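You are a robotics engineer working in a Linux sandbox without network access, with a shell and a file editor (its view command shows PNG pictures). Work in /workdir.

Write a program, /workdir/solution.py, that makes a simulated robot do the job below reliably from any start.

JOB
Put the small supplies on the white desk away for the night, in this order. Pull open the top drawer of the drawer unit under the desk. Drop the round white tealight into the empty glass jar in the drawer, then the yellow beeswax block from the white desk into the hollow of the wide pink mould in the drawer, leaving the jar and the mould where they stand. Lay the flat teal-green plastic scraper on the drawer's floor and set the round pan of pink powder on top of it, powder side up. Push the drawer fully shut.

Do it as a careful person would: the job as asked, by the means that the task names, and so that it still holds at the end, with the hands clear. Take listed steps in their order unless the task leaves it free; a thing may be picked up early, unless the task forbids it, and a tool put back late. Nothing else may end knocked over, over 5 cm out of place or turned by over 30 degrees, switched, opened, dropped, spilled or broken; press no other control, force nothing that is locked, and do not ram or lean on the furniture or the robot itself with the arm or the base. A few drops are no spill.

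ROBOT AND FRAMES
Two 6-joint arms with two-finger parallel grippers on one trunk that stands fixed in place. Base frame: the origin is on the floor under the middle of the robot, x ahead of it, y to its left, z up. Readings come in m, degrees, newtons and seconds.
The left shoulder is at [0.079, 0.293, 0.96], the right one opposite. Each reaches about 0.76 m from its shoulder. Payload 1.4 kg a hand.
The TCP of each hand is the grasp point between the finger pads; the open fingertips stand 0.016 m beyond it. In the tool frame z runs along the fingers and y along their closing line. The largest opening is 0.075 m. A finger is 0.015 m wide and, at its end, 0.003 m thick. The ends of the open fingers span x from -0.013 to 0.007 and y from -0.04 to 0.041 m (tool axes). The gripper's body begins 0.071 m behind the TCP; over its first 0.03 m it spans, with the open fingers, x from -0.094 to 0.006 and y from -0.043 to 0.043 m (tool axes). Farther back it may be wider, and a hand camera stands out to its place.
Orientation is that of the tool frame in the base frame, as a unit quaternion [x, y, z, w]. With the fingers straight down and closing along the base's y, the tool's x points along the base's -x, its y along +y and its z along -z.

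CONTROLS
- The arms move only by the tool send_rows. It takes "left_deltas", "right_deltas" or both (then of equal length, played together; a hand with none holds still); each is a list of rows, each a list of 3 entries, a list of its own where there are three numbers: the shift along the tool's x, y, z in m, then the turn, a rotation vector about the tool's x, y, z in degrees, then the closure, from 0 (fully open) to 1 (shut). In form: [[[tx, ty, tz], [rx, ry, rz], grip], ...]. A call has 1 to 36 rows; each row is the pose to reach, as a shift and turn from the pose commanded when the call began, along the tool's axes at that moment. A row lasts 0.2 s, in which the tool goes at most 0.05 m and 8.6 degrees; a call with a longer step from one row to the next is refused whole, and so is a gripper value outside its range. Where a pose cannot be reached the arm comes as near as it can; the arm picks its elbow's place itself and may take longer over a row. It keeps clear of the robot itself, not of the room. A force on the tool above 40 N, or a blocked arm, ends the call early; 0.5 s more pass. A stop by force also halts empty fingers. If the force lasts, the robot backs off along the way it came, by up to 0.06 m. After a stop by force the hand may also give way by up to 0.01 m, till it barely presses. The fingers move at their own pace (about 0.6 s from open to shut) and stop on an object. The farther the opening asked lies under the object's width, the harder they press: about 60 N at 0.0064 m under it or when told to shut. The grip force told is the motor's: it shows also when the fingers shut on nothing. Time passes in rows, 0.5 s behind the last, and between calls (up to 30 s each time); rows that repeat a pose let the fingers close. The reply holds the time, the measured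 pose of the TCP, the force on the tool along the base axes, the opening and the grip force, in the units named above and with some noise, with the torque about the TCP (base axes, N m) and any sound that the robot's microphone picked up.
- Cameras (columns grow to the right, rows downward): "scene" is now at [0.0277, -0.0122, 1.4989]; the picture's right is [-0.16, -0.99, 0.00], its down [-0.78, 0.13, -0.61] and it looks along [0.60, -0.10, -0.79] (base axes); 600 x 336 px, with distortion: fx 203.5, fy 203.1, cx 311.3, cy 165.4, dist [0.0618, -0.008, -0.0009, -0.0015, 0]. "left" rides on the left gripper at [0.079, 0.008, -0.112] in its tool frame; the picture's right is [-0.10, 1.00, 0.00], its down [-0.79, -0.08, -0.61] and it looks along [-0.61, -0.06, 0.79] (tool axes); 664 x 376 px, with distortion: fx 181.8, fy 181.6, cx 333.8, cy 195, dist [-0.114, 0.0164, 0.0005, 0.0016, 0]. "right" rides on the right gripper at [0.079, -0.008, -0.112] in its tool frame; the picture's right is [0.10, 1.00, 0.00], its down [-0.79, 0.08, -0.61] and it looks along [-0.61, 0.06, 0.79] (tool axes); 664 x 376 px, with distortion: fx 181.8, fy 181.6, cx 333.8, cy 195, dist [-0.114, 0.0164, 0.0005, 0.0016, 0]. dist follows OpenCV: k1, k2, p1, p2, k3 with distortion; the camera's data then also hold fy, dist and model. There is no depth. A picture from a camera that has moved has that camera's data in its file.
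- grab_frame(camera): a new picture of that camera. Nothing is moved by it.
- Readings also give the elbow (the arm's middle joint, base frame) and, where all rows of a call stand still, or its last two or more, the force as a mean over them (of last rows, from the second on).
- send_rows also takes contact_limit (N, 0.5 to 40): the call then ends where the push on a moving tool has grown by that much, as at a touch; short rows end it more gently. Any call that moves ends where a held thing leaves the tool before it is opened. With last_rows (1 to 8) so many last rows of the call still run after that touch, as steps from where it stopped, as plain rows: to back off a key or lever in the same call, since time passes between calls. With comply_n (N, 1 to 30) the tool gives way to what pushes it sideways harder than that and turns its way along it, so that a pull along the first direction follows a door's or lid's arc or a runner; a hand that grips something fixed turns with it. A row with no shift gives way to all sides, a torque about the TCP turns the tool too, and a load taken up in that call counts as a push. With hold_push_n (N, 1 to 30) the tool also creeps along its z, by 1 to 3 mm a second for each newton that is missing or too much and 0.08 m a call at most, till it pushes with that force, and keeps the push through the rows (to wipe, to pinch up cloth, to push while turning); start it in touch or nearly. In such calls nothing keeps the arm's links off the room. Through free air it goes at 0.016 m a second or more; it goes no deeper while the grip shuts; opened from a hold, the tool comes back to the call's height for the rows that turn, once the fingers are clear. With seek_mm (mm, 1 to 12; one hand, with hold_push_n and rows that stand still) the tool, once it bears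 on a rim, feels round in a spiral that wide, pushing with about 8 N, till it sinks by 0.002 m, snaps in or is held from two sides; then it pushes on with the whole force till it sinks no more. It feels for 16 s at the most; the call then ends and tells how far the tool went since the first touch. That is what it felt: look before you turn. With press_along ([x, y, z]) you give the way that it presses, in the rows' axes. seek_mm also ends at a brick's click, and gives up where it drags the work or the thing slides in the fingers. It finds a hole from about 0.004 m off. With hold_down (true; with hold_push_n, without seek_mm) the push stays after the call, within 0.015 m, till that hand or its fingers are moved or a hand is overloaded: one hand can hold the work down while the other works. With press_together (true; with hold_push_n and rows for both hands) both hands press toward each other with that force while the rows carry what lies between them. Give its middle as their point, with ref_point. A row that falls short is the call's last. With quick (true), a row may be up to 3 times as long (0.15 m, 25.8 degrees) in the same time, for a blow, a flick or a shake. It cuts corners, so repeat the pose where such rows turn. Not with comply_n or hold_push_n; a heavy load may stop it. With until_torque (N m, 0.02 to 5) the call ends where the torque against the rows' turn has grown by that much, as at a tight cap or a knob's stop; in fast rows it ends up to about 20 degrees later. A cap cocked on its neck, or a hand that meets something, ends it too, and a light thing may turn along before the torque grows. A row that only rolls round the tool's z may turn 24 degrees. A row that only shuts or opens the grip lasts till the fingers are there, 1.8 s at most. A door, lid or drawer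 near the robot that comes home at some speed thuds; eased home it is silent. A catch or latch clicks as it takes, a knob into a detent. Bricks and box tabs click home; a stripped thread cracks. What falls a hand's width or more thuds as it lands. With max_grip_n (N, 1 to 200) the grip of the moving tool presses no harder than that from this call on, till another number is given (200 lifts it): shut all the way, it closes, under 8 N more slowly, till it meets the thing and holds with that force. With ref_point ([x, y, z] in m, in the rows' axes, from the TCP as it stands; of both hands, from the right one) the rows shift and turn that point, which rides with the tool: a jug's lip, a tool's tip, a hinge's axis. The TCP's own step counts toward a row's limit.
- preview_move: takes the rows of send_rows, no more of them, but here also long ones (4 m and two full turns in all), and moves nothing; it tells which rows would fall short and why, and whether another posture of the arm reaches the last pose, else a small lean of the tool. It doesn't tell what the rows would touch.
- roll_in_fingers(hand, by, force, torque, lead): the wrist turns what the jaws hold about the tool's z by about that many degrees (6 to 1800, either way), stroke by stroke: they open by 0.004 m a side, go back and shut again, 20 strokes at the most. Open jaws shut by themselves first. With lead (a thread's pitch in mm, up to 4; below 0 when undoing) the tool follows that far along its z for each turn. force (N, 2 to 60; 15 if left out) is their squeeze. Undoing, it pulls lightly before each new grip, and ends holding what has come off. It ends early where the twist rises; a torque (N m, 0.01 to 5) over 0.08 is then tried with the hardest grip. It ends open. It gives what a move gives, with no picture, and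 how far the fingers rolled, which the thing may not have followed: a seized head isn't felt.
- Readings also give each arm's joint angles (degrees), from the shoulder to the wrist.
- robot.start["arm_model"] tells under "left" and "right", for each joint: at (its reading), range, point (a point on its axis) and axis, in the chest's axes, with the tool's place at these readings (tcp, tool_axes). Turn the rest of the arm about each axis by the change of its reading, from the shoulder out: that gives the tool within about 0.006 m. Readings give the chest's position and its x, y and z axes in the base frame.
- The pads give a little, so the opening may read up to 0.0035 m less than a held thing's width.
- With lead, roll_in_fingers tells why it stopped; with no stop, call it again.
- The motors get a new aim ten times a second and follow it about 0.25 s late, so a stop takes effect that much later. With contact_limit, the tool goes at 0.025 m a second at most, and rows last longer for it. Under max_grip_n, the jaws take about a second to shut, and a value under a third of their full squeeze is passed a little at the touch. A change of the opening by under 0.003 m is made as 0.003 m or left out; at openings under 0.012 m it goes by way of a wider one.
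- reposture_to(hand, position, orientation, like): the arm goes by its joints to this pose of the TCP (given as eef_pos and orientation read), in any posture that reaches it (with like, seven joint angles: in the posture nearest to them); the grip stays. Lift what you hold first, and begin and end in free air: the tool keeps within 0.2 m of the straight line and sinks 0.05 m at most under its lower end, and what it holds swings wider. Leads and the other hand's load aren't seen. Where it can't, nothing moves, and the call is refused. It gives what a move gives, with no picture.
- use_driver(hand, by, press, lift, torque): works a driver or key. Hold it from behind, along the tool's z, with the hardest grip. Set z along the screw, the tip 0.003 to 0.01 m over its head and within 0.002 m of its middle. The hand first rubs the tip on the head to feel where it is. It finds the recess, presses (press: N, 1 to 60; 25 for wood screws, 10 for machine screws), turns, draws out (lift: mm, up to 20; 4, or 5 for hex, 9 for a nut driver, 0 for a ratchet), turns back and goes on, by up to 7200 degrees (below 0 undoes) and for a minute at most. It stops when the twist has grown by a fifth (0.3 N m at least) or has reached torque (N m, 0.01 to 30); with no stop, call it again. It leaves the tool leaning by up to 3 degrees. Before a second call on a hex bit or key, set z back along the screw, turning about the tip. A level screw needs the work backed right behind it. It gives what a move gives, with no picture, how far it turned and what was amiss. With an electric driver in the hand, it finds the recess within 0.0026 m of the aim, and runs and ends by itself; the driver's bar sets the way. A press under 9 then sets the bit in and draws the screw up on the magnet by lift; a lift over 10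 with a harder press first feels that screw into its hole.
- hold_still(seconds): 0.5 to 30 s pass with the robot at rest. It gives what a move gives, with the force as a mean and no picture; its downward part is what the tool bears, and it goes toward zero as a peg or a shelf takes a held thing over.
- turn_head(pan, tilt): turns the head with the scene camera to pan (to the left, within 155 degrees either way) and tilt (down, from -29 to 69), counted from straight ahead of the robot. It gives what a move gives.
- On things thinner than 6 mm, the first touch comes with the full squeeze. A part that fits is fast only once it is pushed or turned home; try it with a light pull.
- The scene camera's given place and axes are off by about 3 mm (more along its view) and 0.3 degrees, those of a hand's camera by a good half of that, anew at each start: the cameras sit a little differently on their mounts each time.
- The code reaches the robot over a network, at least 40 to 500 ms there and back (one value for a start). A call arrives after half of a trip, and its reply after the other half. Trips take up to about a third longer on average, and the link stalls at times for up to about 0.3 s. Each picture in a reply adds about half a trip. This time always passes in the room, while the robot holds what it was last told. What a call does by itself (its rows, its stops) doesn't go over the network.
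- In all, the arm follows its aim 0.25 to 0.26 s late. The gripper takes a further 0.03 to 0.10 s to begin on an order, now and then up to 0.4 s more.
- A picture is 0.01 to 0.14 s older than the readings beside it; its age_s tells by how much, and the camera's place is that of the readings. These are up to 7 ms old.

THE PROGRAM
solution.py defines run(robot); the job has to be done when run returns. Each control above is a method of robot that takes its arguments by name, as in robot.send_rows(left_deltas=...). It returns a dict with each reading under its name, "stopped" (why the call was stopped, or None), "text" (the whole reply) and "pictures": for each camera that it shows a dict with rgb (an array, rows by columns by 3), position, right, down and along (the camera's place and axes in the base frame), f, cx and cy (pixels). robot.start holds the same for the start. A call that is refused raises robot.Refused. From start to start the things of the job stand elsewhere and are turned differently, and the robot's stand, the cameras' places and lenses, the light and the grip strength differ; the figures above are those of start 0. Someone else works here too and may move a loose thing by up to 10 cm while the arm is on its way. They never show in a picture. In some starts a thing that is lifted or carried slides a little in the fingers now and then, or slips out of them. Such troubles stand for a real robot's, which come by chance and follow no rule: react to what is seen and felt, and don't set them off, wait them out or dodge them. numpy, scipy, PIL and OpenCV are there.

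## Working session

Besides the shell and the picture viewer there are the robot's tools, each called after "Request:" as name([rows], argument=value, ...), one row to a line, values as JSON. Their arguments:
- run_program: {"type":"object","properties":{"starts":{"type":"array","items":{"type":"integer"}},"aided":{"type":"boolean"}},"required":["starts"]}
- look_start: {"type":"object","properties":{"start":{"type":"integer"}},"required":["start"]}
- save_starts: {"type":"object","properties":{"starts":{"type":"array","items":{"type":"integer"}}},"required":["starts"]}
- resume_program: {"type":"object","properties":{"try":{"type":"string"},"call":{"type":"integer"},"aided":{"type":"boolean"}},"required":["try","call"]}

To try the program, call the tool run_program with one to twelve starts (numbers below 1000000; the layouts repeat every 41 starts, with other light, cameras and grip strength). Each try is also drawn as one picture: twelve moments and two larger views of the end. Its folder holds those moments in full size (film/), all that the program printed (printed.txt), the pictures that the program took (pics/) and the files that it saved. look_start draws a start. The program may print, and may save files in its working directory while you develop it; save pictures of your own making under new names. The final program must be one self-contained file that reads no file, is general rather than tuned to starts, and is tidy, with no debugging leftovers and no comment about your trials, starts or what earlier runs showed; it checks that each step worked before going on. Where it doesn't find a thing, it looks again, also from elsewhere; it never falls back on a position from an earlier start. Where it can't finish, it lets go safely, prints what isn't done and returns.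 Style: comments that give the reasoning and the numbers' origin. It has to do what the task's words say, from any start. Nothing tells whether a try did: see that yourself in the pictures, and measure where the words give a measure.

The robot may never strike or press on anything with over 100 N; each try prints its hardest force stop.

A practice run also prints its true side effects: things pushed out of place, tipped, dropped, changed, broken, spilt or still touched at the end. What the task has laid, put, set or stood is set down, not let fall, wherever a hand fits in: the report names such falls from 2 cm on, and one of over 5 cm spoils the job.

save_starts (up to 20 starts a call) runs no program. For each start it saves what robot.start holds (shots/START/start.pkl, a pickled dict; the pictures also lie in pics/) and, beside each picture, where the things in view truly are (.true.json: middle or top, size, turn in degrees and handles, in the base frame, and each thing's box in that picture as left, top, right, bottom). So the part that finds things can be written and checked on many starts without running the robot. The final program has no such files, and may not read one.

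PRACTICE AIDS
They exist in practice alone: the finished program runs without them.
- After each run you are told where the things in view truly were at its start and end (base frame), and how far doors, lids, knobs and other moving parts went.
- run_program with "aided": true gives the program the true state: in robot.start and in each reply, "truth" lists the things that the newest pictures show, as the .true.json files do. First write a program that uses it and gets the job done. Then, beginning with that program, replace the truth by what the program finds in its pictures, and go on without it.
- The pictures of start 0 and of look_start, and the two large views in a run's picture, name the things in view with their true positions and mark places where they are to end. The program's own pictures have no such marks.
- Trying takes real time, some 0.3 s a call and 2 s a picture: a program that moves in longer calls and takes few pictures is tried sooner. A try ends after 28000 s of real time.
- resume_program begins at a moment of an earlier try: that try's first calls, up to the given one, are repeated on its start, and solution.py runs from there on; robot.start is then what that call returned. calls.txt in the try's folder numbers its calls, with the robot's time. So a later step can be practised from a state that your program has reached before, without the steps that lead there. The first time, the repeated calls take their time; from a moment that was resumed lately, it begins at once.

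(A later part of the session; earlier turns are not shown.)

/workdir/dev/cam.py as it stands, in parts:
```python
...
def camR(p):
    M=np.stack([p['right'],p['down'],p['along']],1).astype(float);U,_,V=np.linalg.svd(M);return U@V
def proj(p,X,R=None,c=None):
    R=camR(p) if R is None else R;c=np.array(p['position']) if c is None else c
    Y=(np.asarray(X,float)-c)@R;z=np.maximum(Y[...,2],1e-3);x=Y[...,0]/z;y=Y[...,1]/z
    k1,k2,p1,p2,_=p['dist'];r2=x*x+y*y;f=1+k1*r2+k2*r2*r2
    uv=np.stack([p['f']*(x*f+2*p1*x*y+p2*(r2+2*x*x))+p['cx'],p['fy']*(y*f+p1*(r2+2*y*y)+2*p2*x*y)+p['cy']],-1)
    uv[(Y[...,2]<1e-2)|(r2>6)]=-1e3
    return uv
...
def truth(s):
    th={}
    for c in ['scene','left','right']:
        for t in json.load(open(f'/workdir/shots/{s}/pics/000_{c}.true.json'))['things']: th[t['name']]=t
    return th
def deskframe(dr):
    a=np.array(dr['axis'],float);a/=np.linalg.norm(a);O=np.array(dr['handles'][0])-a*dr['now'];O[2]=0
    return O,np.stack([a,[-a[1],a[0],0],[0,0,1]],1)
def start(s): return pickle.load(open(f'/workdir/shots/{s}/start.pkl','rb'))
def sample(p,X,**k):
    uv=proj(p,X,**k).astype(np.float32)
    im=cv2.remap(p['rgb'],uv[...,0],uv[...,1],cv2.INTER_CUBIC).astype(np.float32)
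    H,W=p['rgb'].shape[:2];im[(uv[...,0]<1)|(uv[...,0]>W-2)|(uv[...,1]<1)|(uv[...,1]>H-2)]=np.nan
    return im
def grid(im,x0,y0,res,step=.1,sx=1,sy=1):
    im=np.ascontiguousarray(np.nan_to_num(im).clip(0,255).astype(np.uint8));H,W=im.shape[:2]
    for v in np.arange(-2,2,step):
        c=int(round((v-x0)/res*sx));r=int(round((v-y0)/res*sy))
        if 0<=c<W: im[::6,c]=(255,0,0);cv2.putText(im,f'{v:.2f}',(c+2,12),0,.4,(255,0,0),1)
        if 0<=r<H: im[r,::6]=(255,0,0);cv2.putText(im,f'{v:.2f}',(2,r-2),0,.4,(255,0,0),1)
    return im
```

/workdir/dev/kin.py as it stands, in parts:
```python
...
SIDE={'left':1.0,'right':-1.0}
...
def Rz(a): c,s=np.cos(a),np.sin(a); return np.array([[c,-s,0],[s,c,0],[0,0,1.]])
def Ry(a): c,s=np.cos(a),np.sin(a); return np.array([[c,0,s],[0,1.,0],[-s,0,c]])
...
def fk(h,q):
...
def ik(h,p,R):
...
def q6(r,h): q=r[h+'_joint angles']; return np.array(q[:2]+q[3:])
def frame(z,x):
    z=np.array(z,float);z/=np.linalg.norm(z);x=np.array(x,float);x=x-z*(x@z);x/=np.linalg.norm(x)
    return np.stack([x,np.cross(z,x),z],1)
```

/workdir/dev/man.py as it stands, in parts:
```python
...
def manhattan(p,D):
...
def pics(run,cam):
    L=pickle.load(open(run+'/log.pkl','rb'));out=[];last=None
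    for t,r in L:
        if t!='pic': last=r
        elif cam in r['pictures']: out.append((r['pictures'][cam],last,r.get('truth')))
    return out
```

View /workdir/pics/a.png

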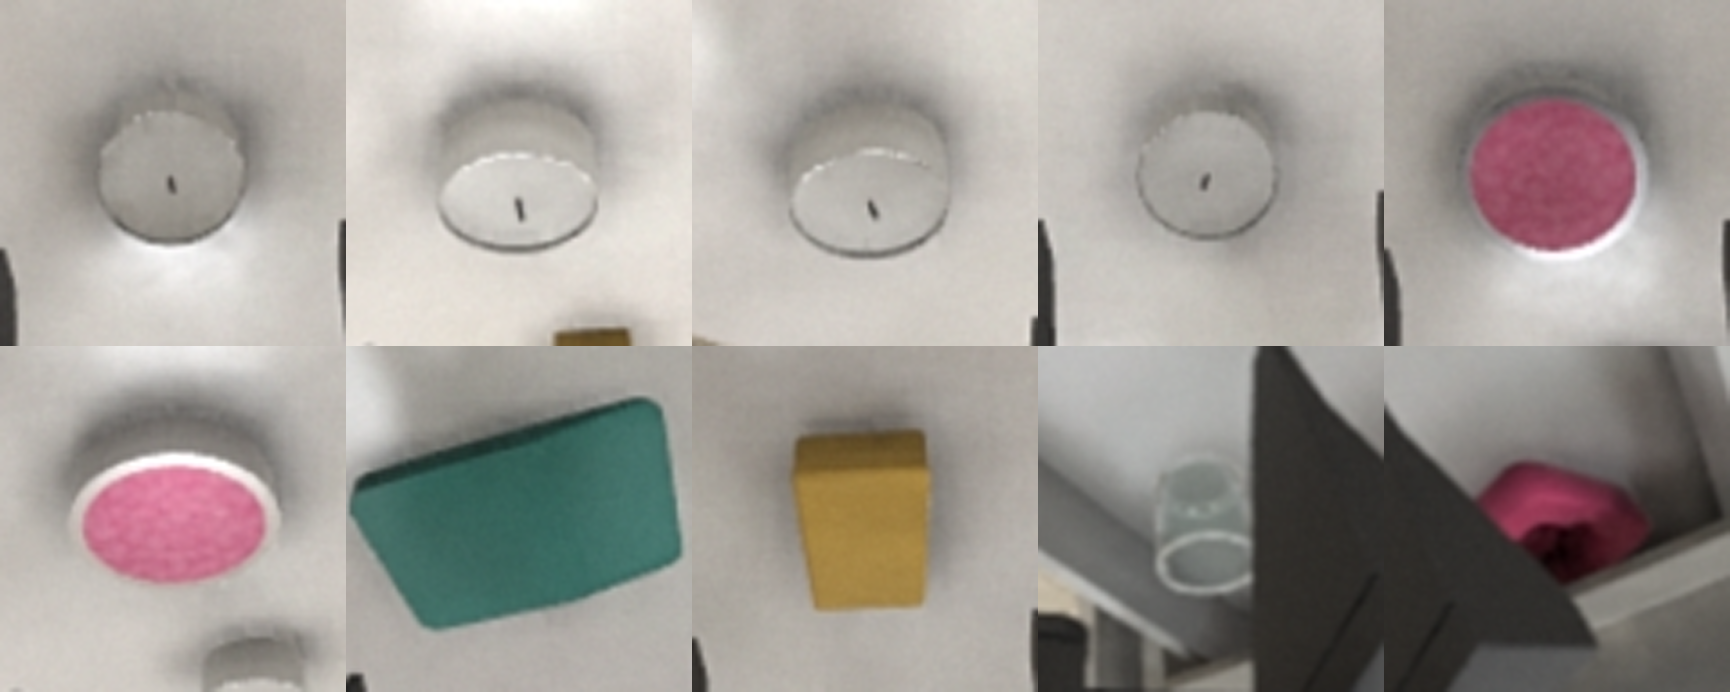

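```bash
cd /workdir; cat > dev/fit0.py <<'E'
from man import *
from scipy.ndimage import map_coordinates,gaussian_filter
def ring(r,z,n=32): t=np.linspace(0,2*np.pi,n,endpoint=False);return np.stack([r*np.cos(t),r*np.sin(t),z+0*t],1)
def rbox(l,w,r,z):
    t=np.radians([0,30,60,90]);P=[]
    for k,(sx,sy) in enumerate(((1,1),(-1,1),(-1,-1),(1,-1))):
        P+=[[sx*(l/2-r)+r*np.cos(a+k*np.pi/2),sy*(w/2-r)+r*np.sin(a+k*np.pi/2),z] for a in t]
    return np.array(P)
MODEL={'pan':ring(.022,.012),'yel':np.vstack([rbox(.045,.03,.002,0),rbox(.045,.03,.002,.016)]),'gre':np.vstack([rbox(.075,.05,.005,0),rbox(.075,.05,.005,.006)])}
CH={'pan':[1,-1,0],'yel':[.5,.5,-1],'gre':[-1,.6,.4]}
def hullpts(V,R,c,step):
    Y=(V-c)@R;n=(Y[:,:2]/Y[:,2:]).astype(np.float32);i=cv2.convexHull(n,returnPoints=False)[:,0];j=np.roll(i,-1)
    L=np.linalg.norm(n[j]-n[i],axis=1);S=np.r_[0,np.cumsum(L)];s=np.linspace(0,S[-1],64,endpoint=False)
    k=np.searchsorted(S,s,'right')-1;t=(s-S[k])/L[k]
    return i[k],j[k],t[:,None]
def fit(p,R,c,kind,x0,free_z=True):
    F=p['rgb'].astype(np.float32)@np.array(CH[kind],np.float32);G=p['rgb'].max(2).astype(np.float32)
    M=MODEL[kind];x=np.array(x0,float)
    def V(x): return M@Rz(x[3]).T+x[:3]
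    for it,rg in enumerate((16,12,8,5,3,3)):
        i,j,t=hullpts(V(x),R,c,0)
        f=lambda x,e=0:proj(p,V(x)[i]*(1-t-e)+V(x)[j]*(t+e),R,c)
        uv=f(x);T=f(x,.01)-uv;T/=np.linalg.norm(T,axis=1,keepdims=True)+1e-12;N=np.stack([T[:,1],-T[:,0]],1)
        s=np.arange(-rg,rg+.1,.5);Q=uv[:,None]+s[None,:,None]*N[:,None]
        pr=map_coordinates(F,[Q[...,1],Q[...,0]],order=1,cval=np.nan);g=gaussian_filter(-np.gradient(pr,axis=1),(0,1.2))
        good=~np.isnan(g).any(1);g=np.nan_to_num(g);k=g[:,1:-1].argmax(1)+1;a=np.arange(len(k))
        d=s[k]+.25*(g[a,k-1]-g[a,k+1])/np.minimum(g[a,k-1]-2*g[a,k]+g[a,k+1],-1e-6)
        O=uv+(d+3)[:,None]*N;good&=(g[a,k]>2)&(map_coordinates(G,[O[:,1],O[:,0]],order=1)>80)
        J=np.stack([((f(x+1e-5*v)-uv)*N).sum(1)/1e-5 for v in np.eye(4)],1)
        dx=np.zeros(4);P=np.diag(1/np.array([.05,.05,.03 if it>1 else .005,.3])**2)
        for _ in range(5):
            e=d-J@dx;w=good/(1+(e/(rg/4))**2)/.5**2
            dx=np.linalg.solve(J.T@(J*w[:,None])+P,J.T@(w*d))
        x+=dx
    return x,good.mean(),np.sqrt(np.mean(e[good]**2)) if good.any() else 9
E
cat > t.py <<'E'
import sys;sys.path.insert(0,'dev')
from fit0 import *
np.set_printoptions(precision=1,suppress=True,linewidth=200)
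for run,s,h in (('007_start36',36,'left'),('007_start8',8,'left')):
  TT=truth(s);O,D=deskframe(TT['top drawer unit drawer']);TT={k[:3]:v for k,v in TT.items()}
  for p,r,T in pics('runs/'+run,h):
    w,C,_=manhattan(p,D);Rt=Rot.from_rotvec(w).as_matrix();R=Rt@camR(p);c=np.array(p['position'])
    q=q6(r,h);tcp,_,_=fk(h,q);Ra=Rz(-SIDE[h]*np.radians(q[0]));o=f'{q}'
    for kind in MODEL:
        x0=np.r_[TT[kind]['centre'][:2],.75,np.radians(TT[kind]['yaw'])]
        if np.linalg.norm(x0[:3]-c)>.25: continue
        x,g,e=fit(p,R,c,kind,x0)
        if g>.85 and e<1:
            ct=c+x0[:3]-x[:3];tt=ct+Rt@(tcp-c)
            o+=f' | {kind} {Ra.T@(tt-tcp)*1000} {e:.2f} {np.degrees(x[3]-x0[3]):.1f}'
    print(o)
E
python3 t.py
```

```text
[-11.8  47.2  60.8  71.4  90.   -0.6] | pan [ 2.4 -1.2  0.9] 0.07 -0.6
[-11.9  51.9  68.6  58.6  90.   -0.6]
[-17.2  44.   82.4  54.4  90.1  73.9] | pan [ 2.5 -0.1  0.5] 0.08 -3.3
[-12.1  25.  118.5   2.4  90.5   0.2]
[ -6.2  42.4  83.1  54.1  89.6 -74.2] | pan [0.8 1.1 2.4] 0.12 -1.1 | yel [-7.7  1.5  7.4] 0.20 -0.1
[-17.1  34.5  99.   33.9  63.5 -62.4] | pan [ 0.  -0.8  2.4] 0.10 2.3 | yel [-11.6   4.5   8.1] 0.39 0.9
[-13.7  66.1  24.   69.5  89.9  -0.3] | yel [-2.2 -1.5  6.5] 0.19 -0.4
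[-13.8  64.1  46.2  49.4  89.9  -0.3] | yel [-3.5 -1.5  3.3] 0.29 0.0
[-26.7  47.7  62.6  50.8  90.    0.1] | gre [-1.7 -0.6  1.6] 0.88 0.5
[-26.9  50.4  71.9  37.   90.1   0. ] | yel [-7.5  7.4  7.6] 0.32 0.5
[-9.1 26.2 96.9 57.1 90.1 -0.2] | pan [1.2 0.4 3.6] 0.10 -2.3
[ -9.1  32.5 103.5  43.7  90.1  -0.2] | pan [ 0.6 -1.4  2.7] 0.11 2.7
[-15.8  25.9 112.7  42.   90.2  72.5] | pan [ 1.6 -0.3  2.1] 0.12 -1.5
[ -9.1   8.3 142.4  -5.1  90.2   0.3] | pan [-1.7 -0.1  2.9] 0.07 4.8
[ -1.7  24.5 113.5  41.5  89.9 -72.3] | pan [-0.8 -0.9  1.4] 0.13 0.0
[-15.8  17.7 125.2  25.3  63.1 -64.6] | pan [-1.6 -1.2  3.3] 0.11 1.5
[-3.4 67.1 40.1 72.4 90.1 -0.5] | yel [-9.7  1.  10.7] 0.26 -0.4
[-8.  55.8 60.9 64.  90.1 74.6] | gre [ 5.6 -2.1  0.1] 0.96 0.4
[ -3.3  33.6 104.9   7.2  90.4   0.3]
[  1.8  54.4  61.1  64.   89.5 -74.7] | gre [ 5.4  6.9 11.9] 0.84 1.4
[ -7.8  44.6  81.6  41.1  63.5 -62.3]
[-3.2 67.8 38.  52.  88.7 -2.4] | yel [-7.6  1.6  7.3] 0.34 -0.3
[-0.5 29.9 95.4 53.5 89.  -3.1] | pan [-0.2 -2.1  3.4] 0.06 -0.1 | gre [-2.8 -1.6  8.6] 0.39 -0.4
[ -0.3  36.9 101.4  39.6  89.1  -3.1] | pan [ 0.4 -2.1  4.3] 0.11 -0.2 | gre [-2.8 -1.4  7.3] 0.81 -0.6
[-20.8  23.3 105.4  50.6  89.   -3.9] | pan [-0.7 -2.1  6.4] 0.13 3.6
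[-20.6  31.2 111.4  35.6  89.   -3.9] | pan [ 0.4 -1.5  4.1] 0.10 1.5
[-28.5  25.3 119.   35.2  89.   68. ] | pan [ 3.6 -2.6  4.4] 0.08 -2.0
[-22.1   9.1 148.9 -13.4  86.3  -3. ] | pan [-2.2 -1.9  2.4] 0.15 0.7
[-13.4  22.7 121.4  34.2  88.7 -75.9] | pan [-0.3  1.2  3.8] 0.12 -3.2
[-28.7  18.2 130.2  21.2  60.8 -69.7] | pan [-0.5  1.4  3.4] 0.12 0.1
```

```bash
cd /workdir; cat > t.py <<'E'
import sys;sys.path.insert(0,'dev')
from fit0 import *
np.set_printoptions(precision=2,suppress=True,linewidth=200,sign='+',floatmode='fixed')
def tilted(yaw,tilt): return Rz(np.radians(yaw))@Ry(-np.radians(tilt))@frame([0,0,-1],[-1,0,0])
T={k[:3]:np.array(v['centre']) for k,v in truth(36).items()}
up=lambda d:np.array([0,0,d]);S=[]
for n in ['tea','yel','gre','pan']:
    c=T[n];b=np.degrees(np.arctan2(c[1]-.3,c[0]-.06));t=20 if np.hypot(c[0]-.06,c[1]-.3)>.5 else 0
    S+=[(c+up(.12),tilted(b,t)),(c+up(.045),tilted(b,t))]
    if n in('tea','pan'): S+=[(c+up(.06),tilted(b+80,0)),(c+up(.06),tilted(b,35)),(c+up(.06),tilted(b-80,0)),(c+up(.06),tilted(b-60,30))]
    S+=[(c+up(.12),tilted(b,t))]
L=[r for t,r in pickle.load(open('runs/007_start36/log.pkl','rb')) if t.startswith('move')]
print(len(S),len(L))
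for k in range(1,len(S)):
    p,R=S[k];qc=ik('left',p,R);r=L[k];qr=ik('left',np.array(r['left_eef_pos']),Rot.from_quat(r['left_orientation']).as_matrix())
    p0,R0=S[k-1];qp=ik('left',p+(p0-p)*.15,R@Rot.from_rotvec(Rot.from_matrix(R.T@R0).as_rotvec()*.15).as_matrix())
    print('cmd-read',qc-qr,'last motion',(qc-qp).round(1),'dz',round((r['left_eef_pos'][2]-p[2])*1000,1))
E
python3 t.py
```

```text
20 21
cmd-read [+0.11 +0.45 +0.79 -0.44 -0.03 +0.56] last motion [+0.00 +0.90 +1.00 -1.90 +0.00 +0.00] dz 6.3
cmd-read [-0.41 -0.74 +0.03 -0.01 -0.13 +0.43] last motion [ -0.40  -2.10  +3.10  -1.10  +0.00 +11.60] dz -5.2
cmd-read [+0.22 -0.75 +0.59 -0.88 -0.58 -0.16] last motion [ -0.00  -2.10  +5.40  -8.00  -3.20 -11.80] dz -3.8
cmd-read [+0.14 +0.78 -0.70 +0.28 +0.46 -0.06] last motion [ +1.50  +2.90  -4.40  +6.50  +2.80 -10.20] dz 2.4
cmd-read [-0.29 -0.67 +0.15 -0.30 -0.55 +0.10] last motion [-1.70 -1.20 +2.90 -3.90 -4.00 +2.40] dz -4.6
cmd-read [+0.05 +0.69 -0.62 +0.47 +0.29 +0.39] last motion [+0.10 +4.50 -9.50 +8.80 +2.70 +8.80] dz 2.3
cmd-read [-0.07 -0.81 +3.30 -2.06 +0.09 +0.32] last motion [-0.30 +3.90 -7.10 +0.30 -0.00 +0.10] dz 7.6
cmd-read [-0.05 -0.11 +0.84 -0.44 +0.06 +0.25] last motion [+0.00 +0.50 +1.60 -2.10 +0.00 +0.00] dz 3.0
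cmd-read [-0.03 +0.37 +1.89 -0.90 +0.10 +0.34] last motion [+0.00 +1.30 -5.20 +3.80 +0.00 +0.00] dz 12.3
cmd-read [-0.17 -1.35 +1.34 -1.07 -0.02 -0.13] last motion [-2.10 -1.40 +2.70 -1.30 -0.00 -0.10] dz -5.3
cmd-read [+0.01 +0.54 +1.32 -1.13 -0.03 -0.03] last motion [+0.00 +0.90 +1.00 -1.90 +0.00 +0.00] dz 10.2
cmd-read [-0.23 -0.75 -0.09 -0.19 -0.16 -0.19] last motion [+0.00 -0.40 -1.80 +2.30 +0.00 +0.00] dz -6.9
cmd-read [+0.20 -0.39 -0.20 +0.38 -0.13 +0.14] last motion [+3.50 -2.10 +3.40 +1.60 -0.40 +0.80] dz -3.1
cmd-read [+0.20 +0.67 +0.75 -0.96 -0.08 +0.14] last motion [+0.00 +1.30 +0.80 -2.20 +0.00 +0.00] dz 6.6
cmd-read [-0.42 -0.76 +0.32 -0.18 -0.19 +0.26] last motion [ -0.60  -1.80  +2.20  -0.40  +0.00 +11.40] dz -3.1
cmd-read [+0.24 -0.61 +0.38 -0.33 -0.12 -0.20] last motion [ -0.10  -1.90  +4.80  -7.50  -3.20 -11.80] dz -2.1
cmd-read [+0.10 +0.75 -0.63 +0.39 +0.09 -0.38] last motion [+1.90 +2.70 -3.30 +5.70 +2.70 -9.80] dz 1.7
cmd-read [-0.33 -0.64 +0.28 -0.37 -0.55 +0.39] last motion [-2.20 -0.80 +2.20 -3.20 -4.20 +1.80] dz -2.9
cmd-read [+0.26 +0.74 -0.82 +0.64 +0.28 +0.32] last motion [+0.20 +3.00 -5.90 +6.80 +2.70 +8.90] dz 0.7
```

```bash
cd /workdir
cat > t.py <<'E'
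import sys;sys.path.insert(0,'dev')
from fit0 import *
import warnings;warnings.simplefilter('ignore')
O,D=deskframe(truth(0)['top drawer unit drawer']);Ho=O+D[:,0]*.3884
P=pics('runs/005_start0','right');out=[]
res=.0008;U,A=np.meshgrid(np.arange(-.26,.26,res),np.arange(-.46,.04,res))
for p,r,T in P[-2:]:
    w,C,_=manhattan(p,D);Rt=Rot.from_rotvec(w).as_matrix();tcp=np.array(r['right_eef_pos']);R=Rt@camR(p);c=tcp+Rt@(np.array(p['position'])-tcp)
    out.append(grid(sample(p,Ho+np.stack([A,U,A*0+.635],-1)@D.T,R=R,c=c),-.26,-.46,res,.05))
p=pics('runs/005_start0','scene')[-1][0]
out.append(grid(sample(p,Ho+np.stack([A,U,A*0+.635],-1)@D.T)*1.3,-.26,-.46,res,.05))
row1=np.hstack(out);out=[]
res=.0008;U,Z=np.meshgrid(np.arange(-.26,.26,res),np.arange(.78,.38,-res))
for p,r,T in pics('runs/004_start0','right')[1:3]:
    w,C,_=manhattan(p,D);Rt=Rot.from_rotvec(w).as_matrix();tcp=np.array(r['right_eef_pos']);R=Rt@camR(p);c=tcp+Rt@(np.array(p['position'])-tcp)
    out.append(grid(sample(p,O+np.stack([U*0-.04,U,Z],-1)@D.T,R=R,c=c)*1.3,-.26,.78,res,.05,sy=-1))
res=.002;Y,X=np.meshgrid(np.arange(.65,-.65,-res),np.arange(.6,-.4,-res))
im=np.nanmedian([sample(start(s)['pictures']['scene'],np.stack([X,Y,X*0+.893],-1)) for s in range(0,40,2)],0)
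out.append(grid(im*1.3,.65,.6,res,.1,-1,-1))
cv2.imwrite('pics/a.png',np.vstack([row1,np.hstack([o[:500,:650] for o in out])])[...,::-1])
E
python3 t.py
```

```text
(no output)
```

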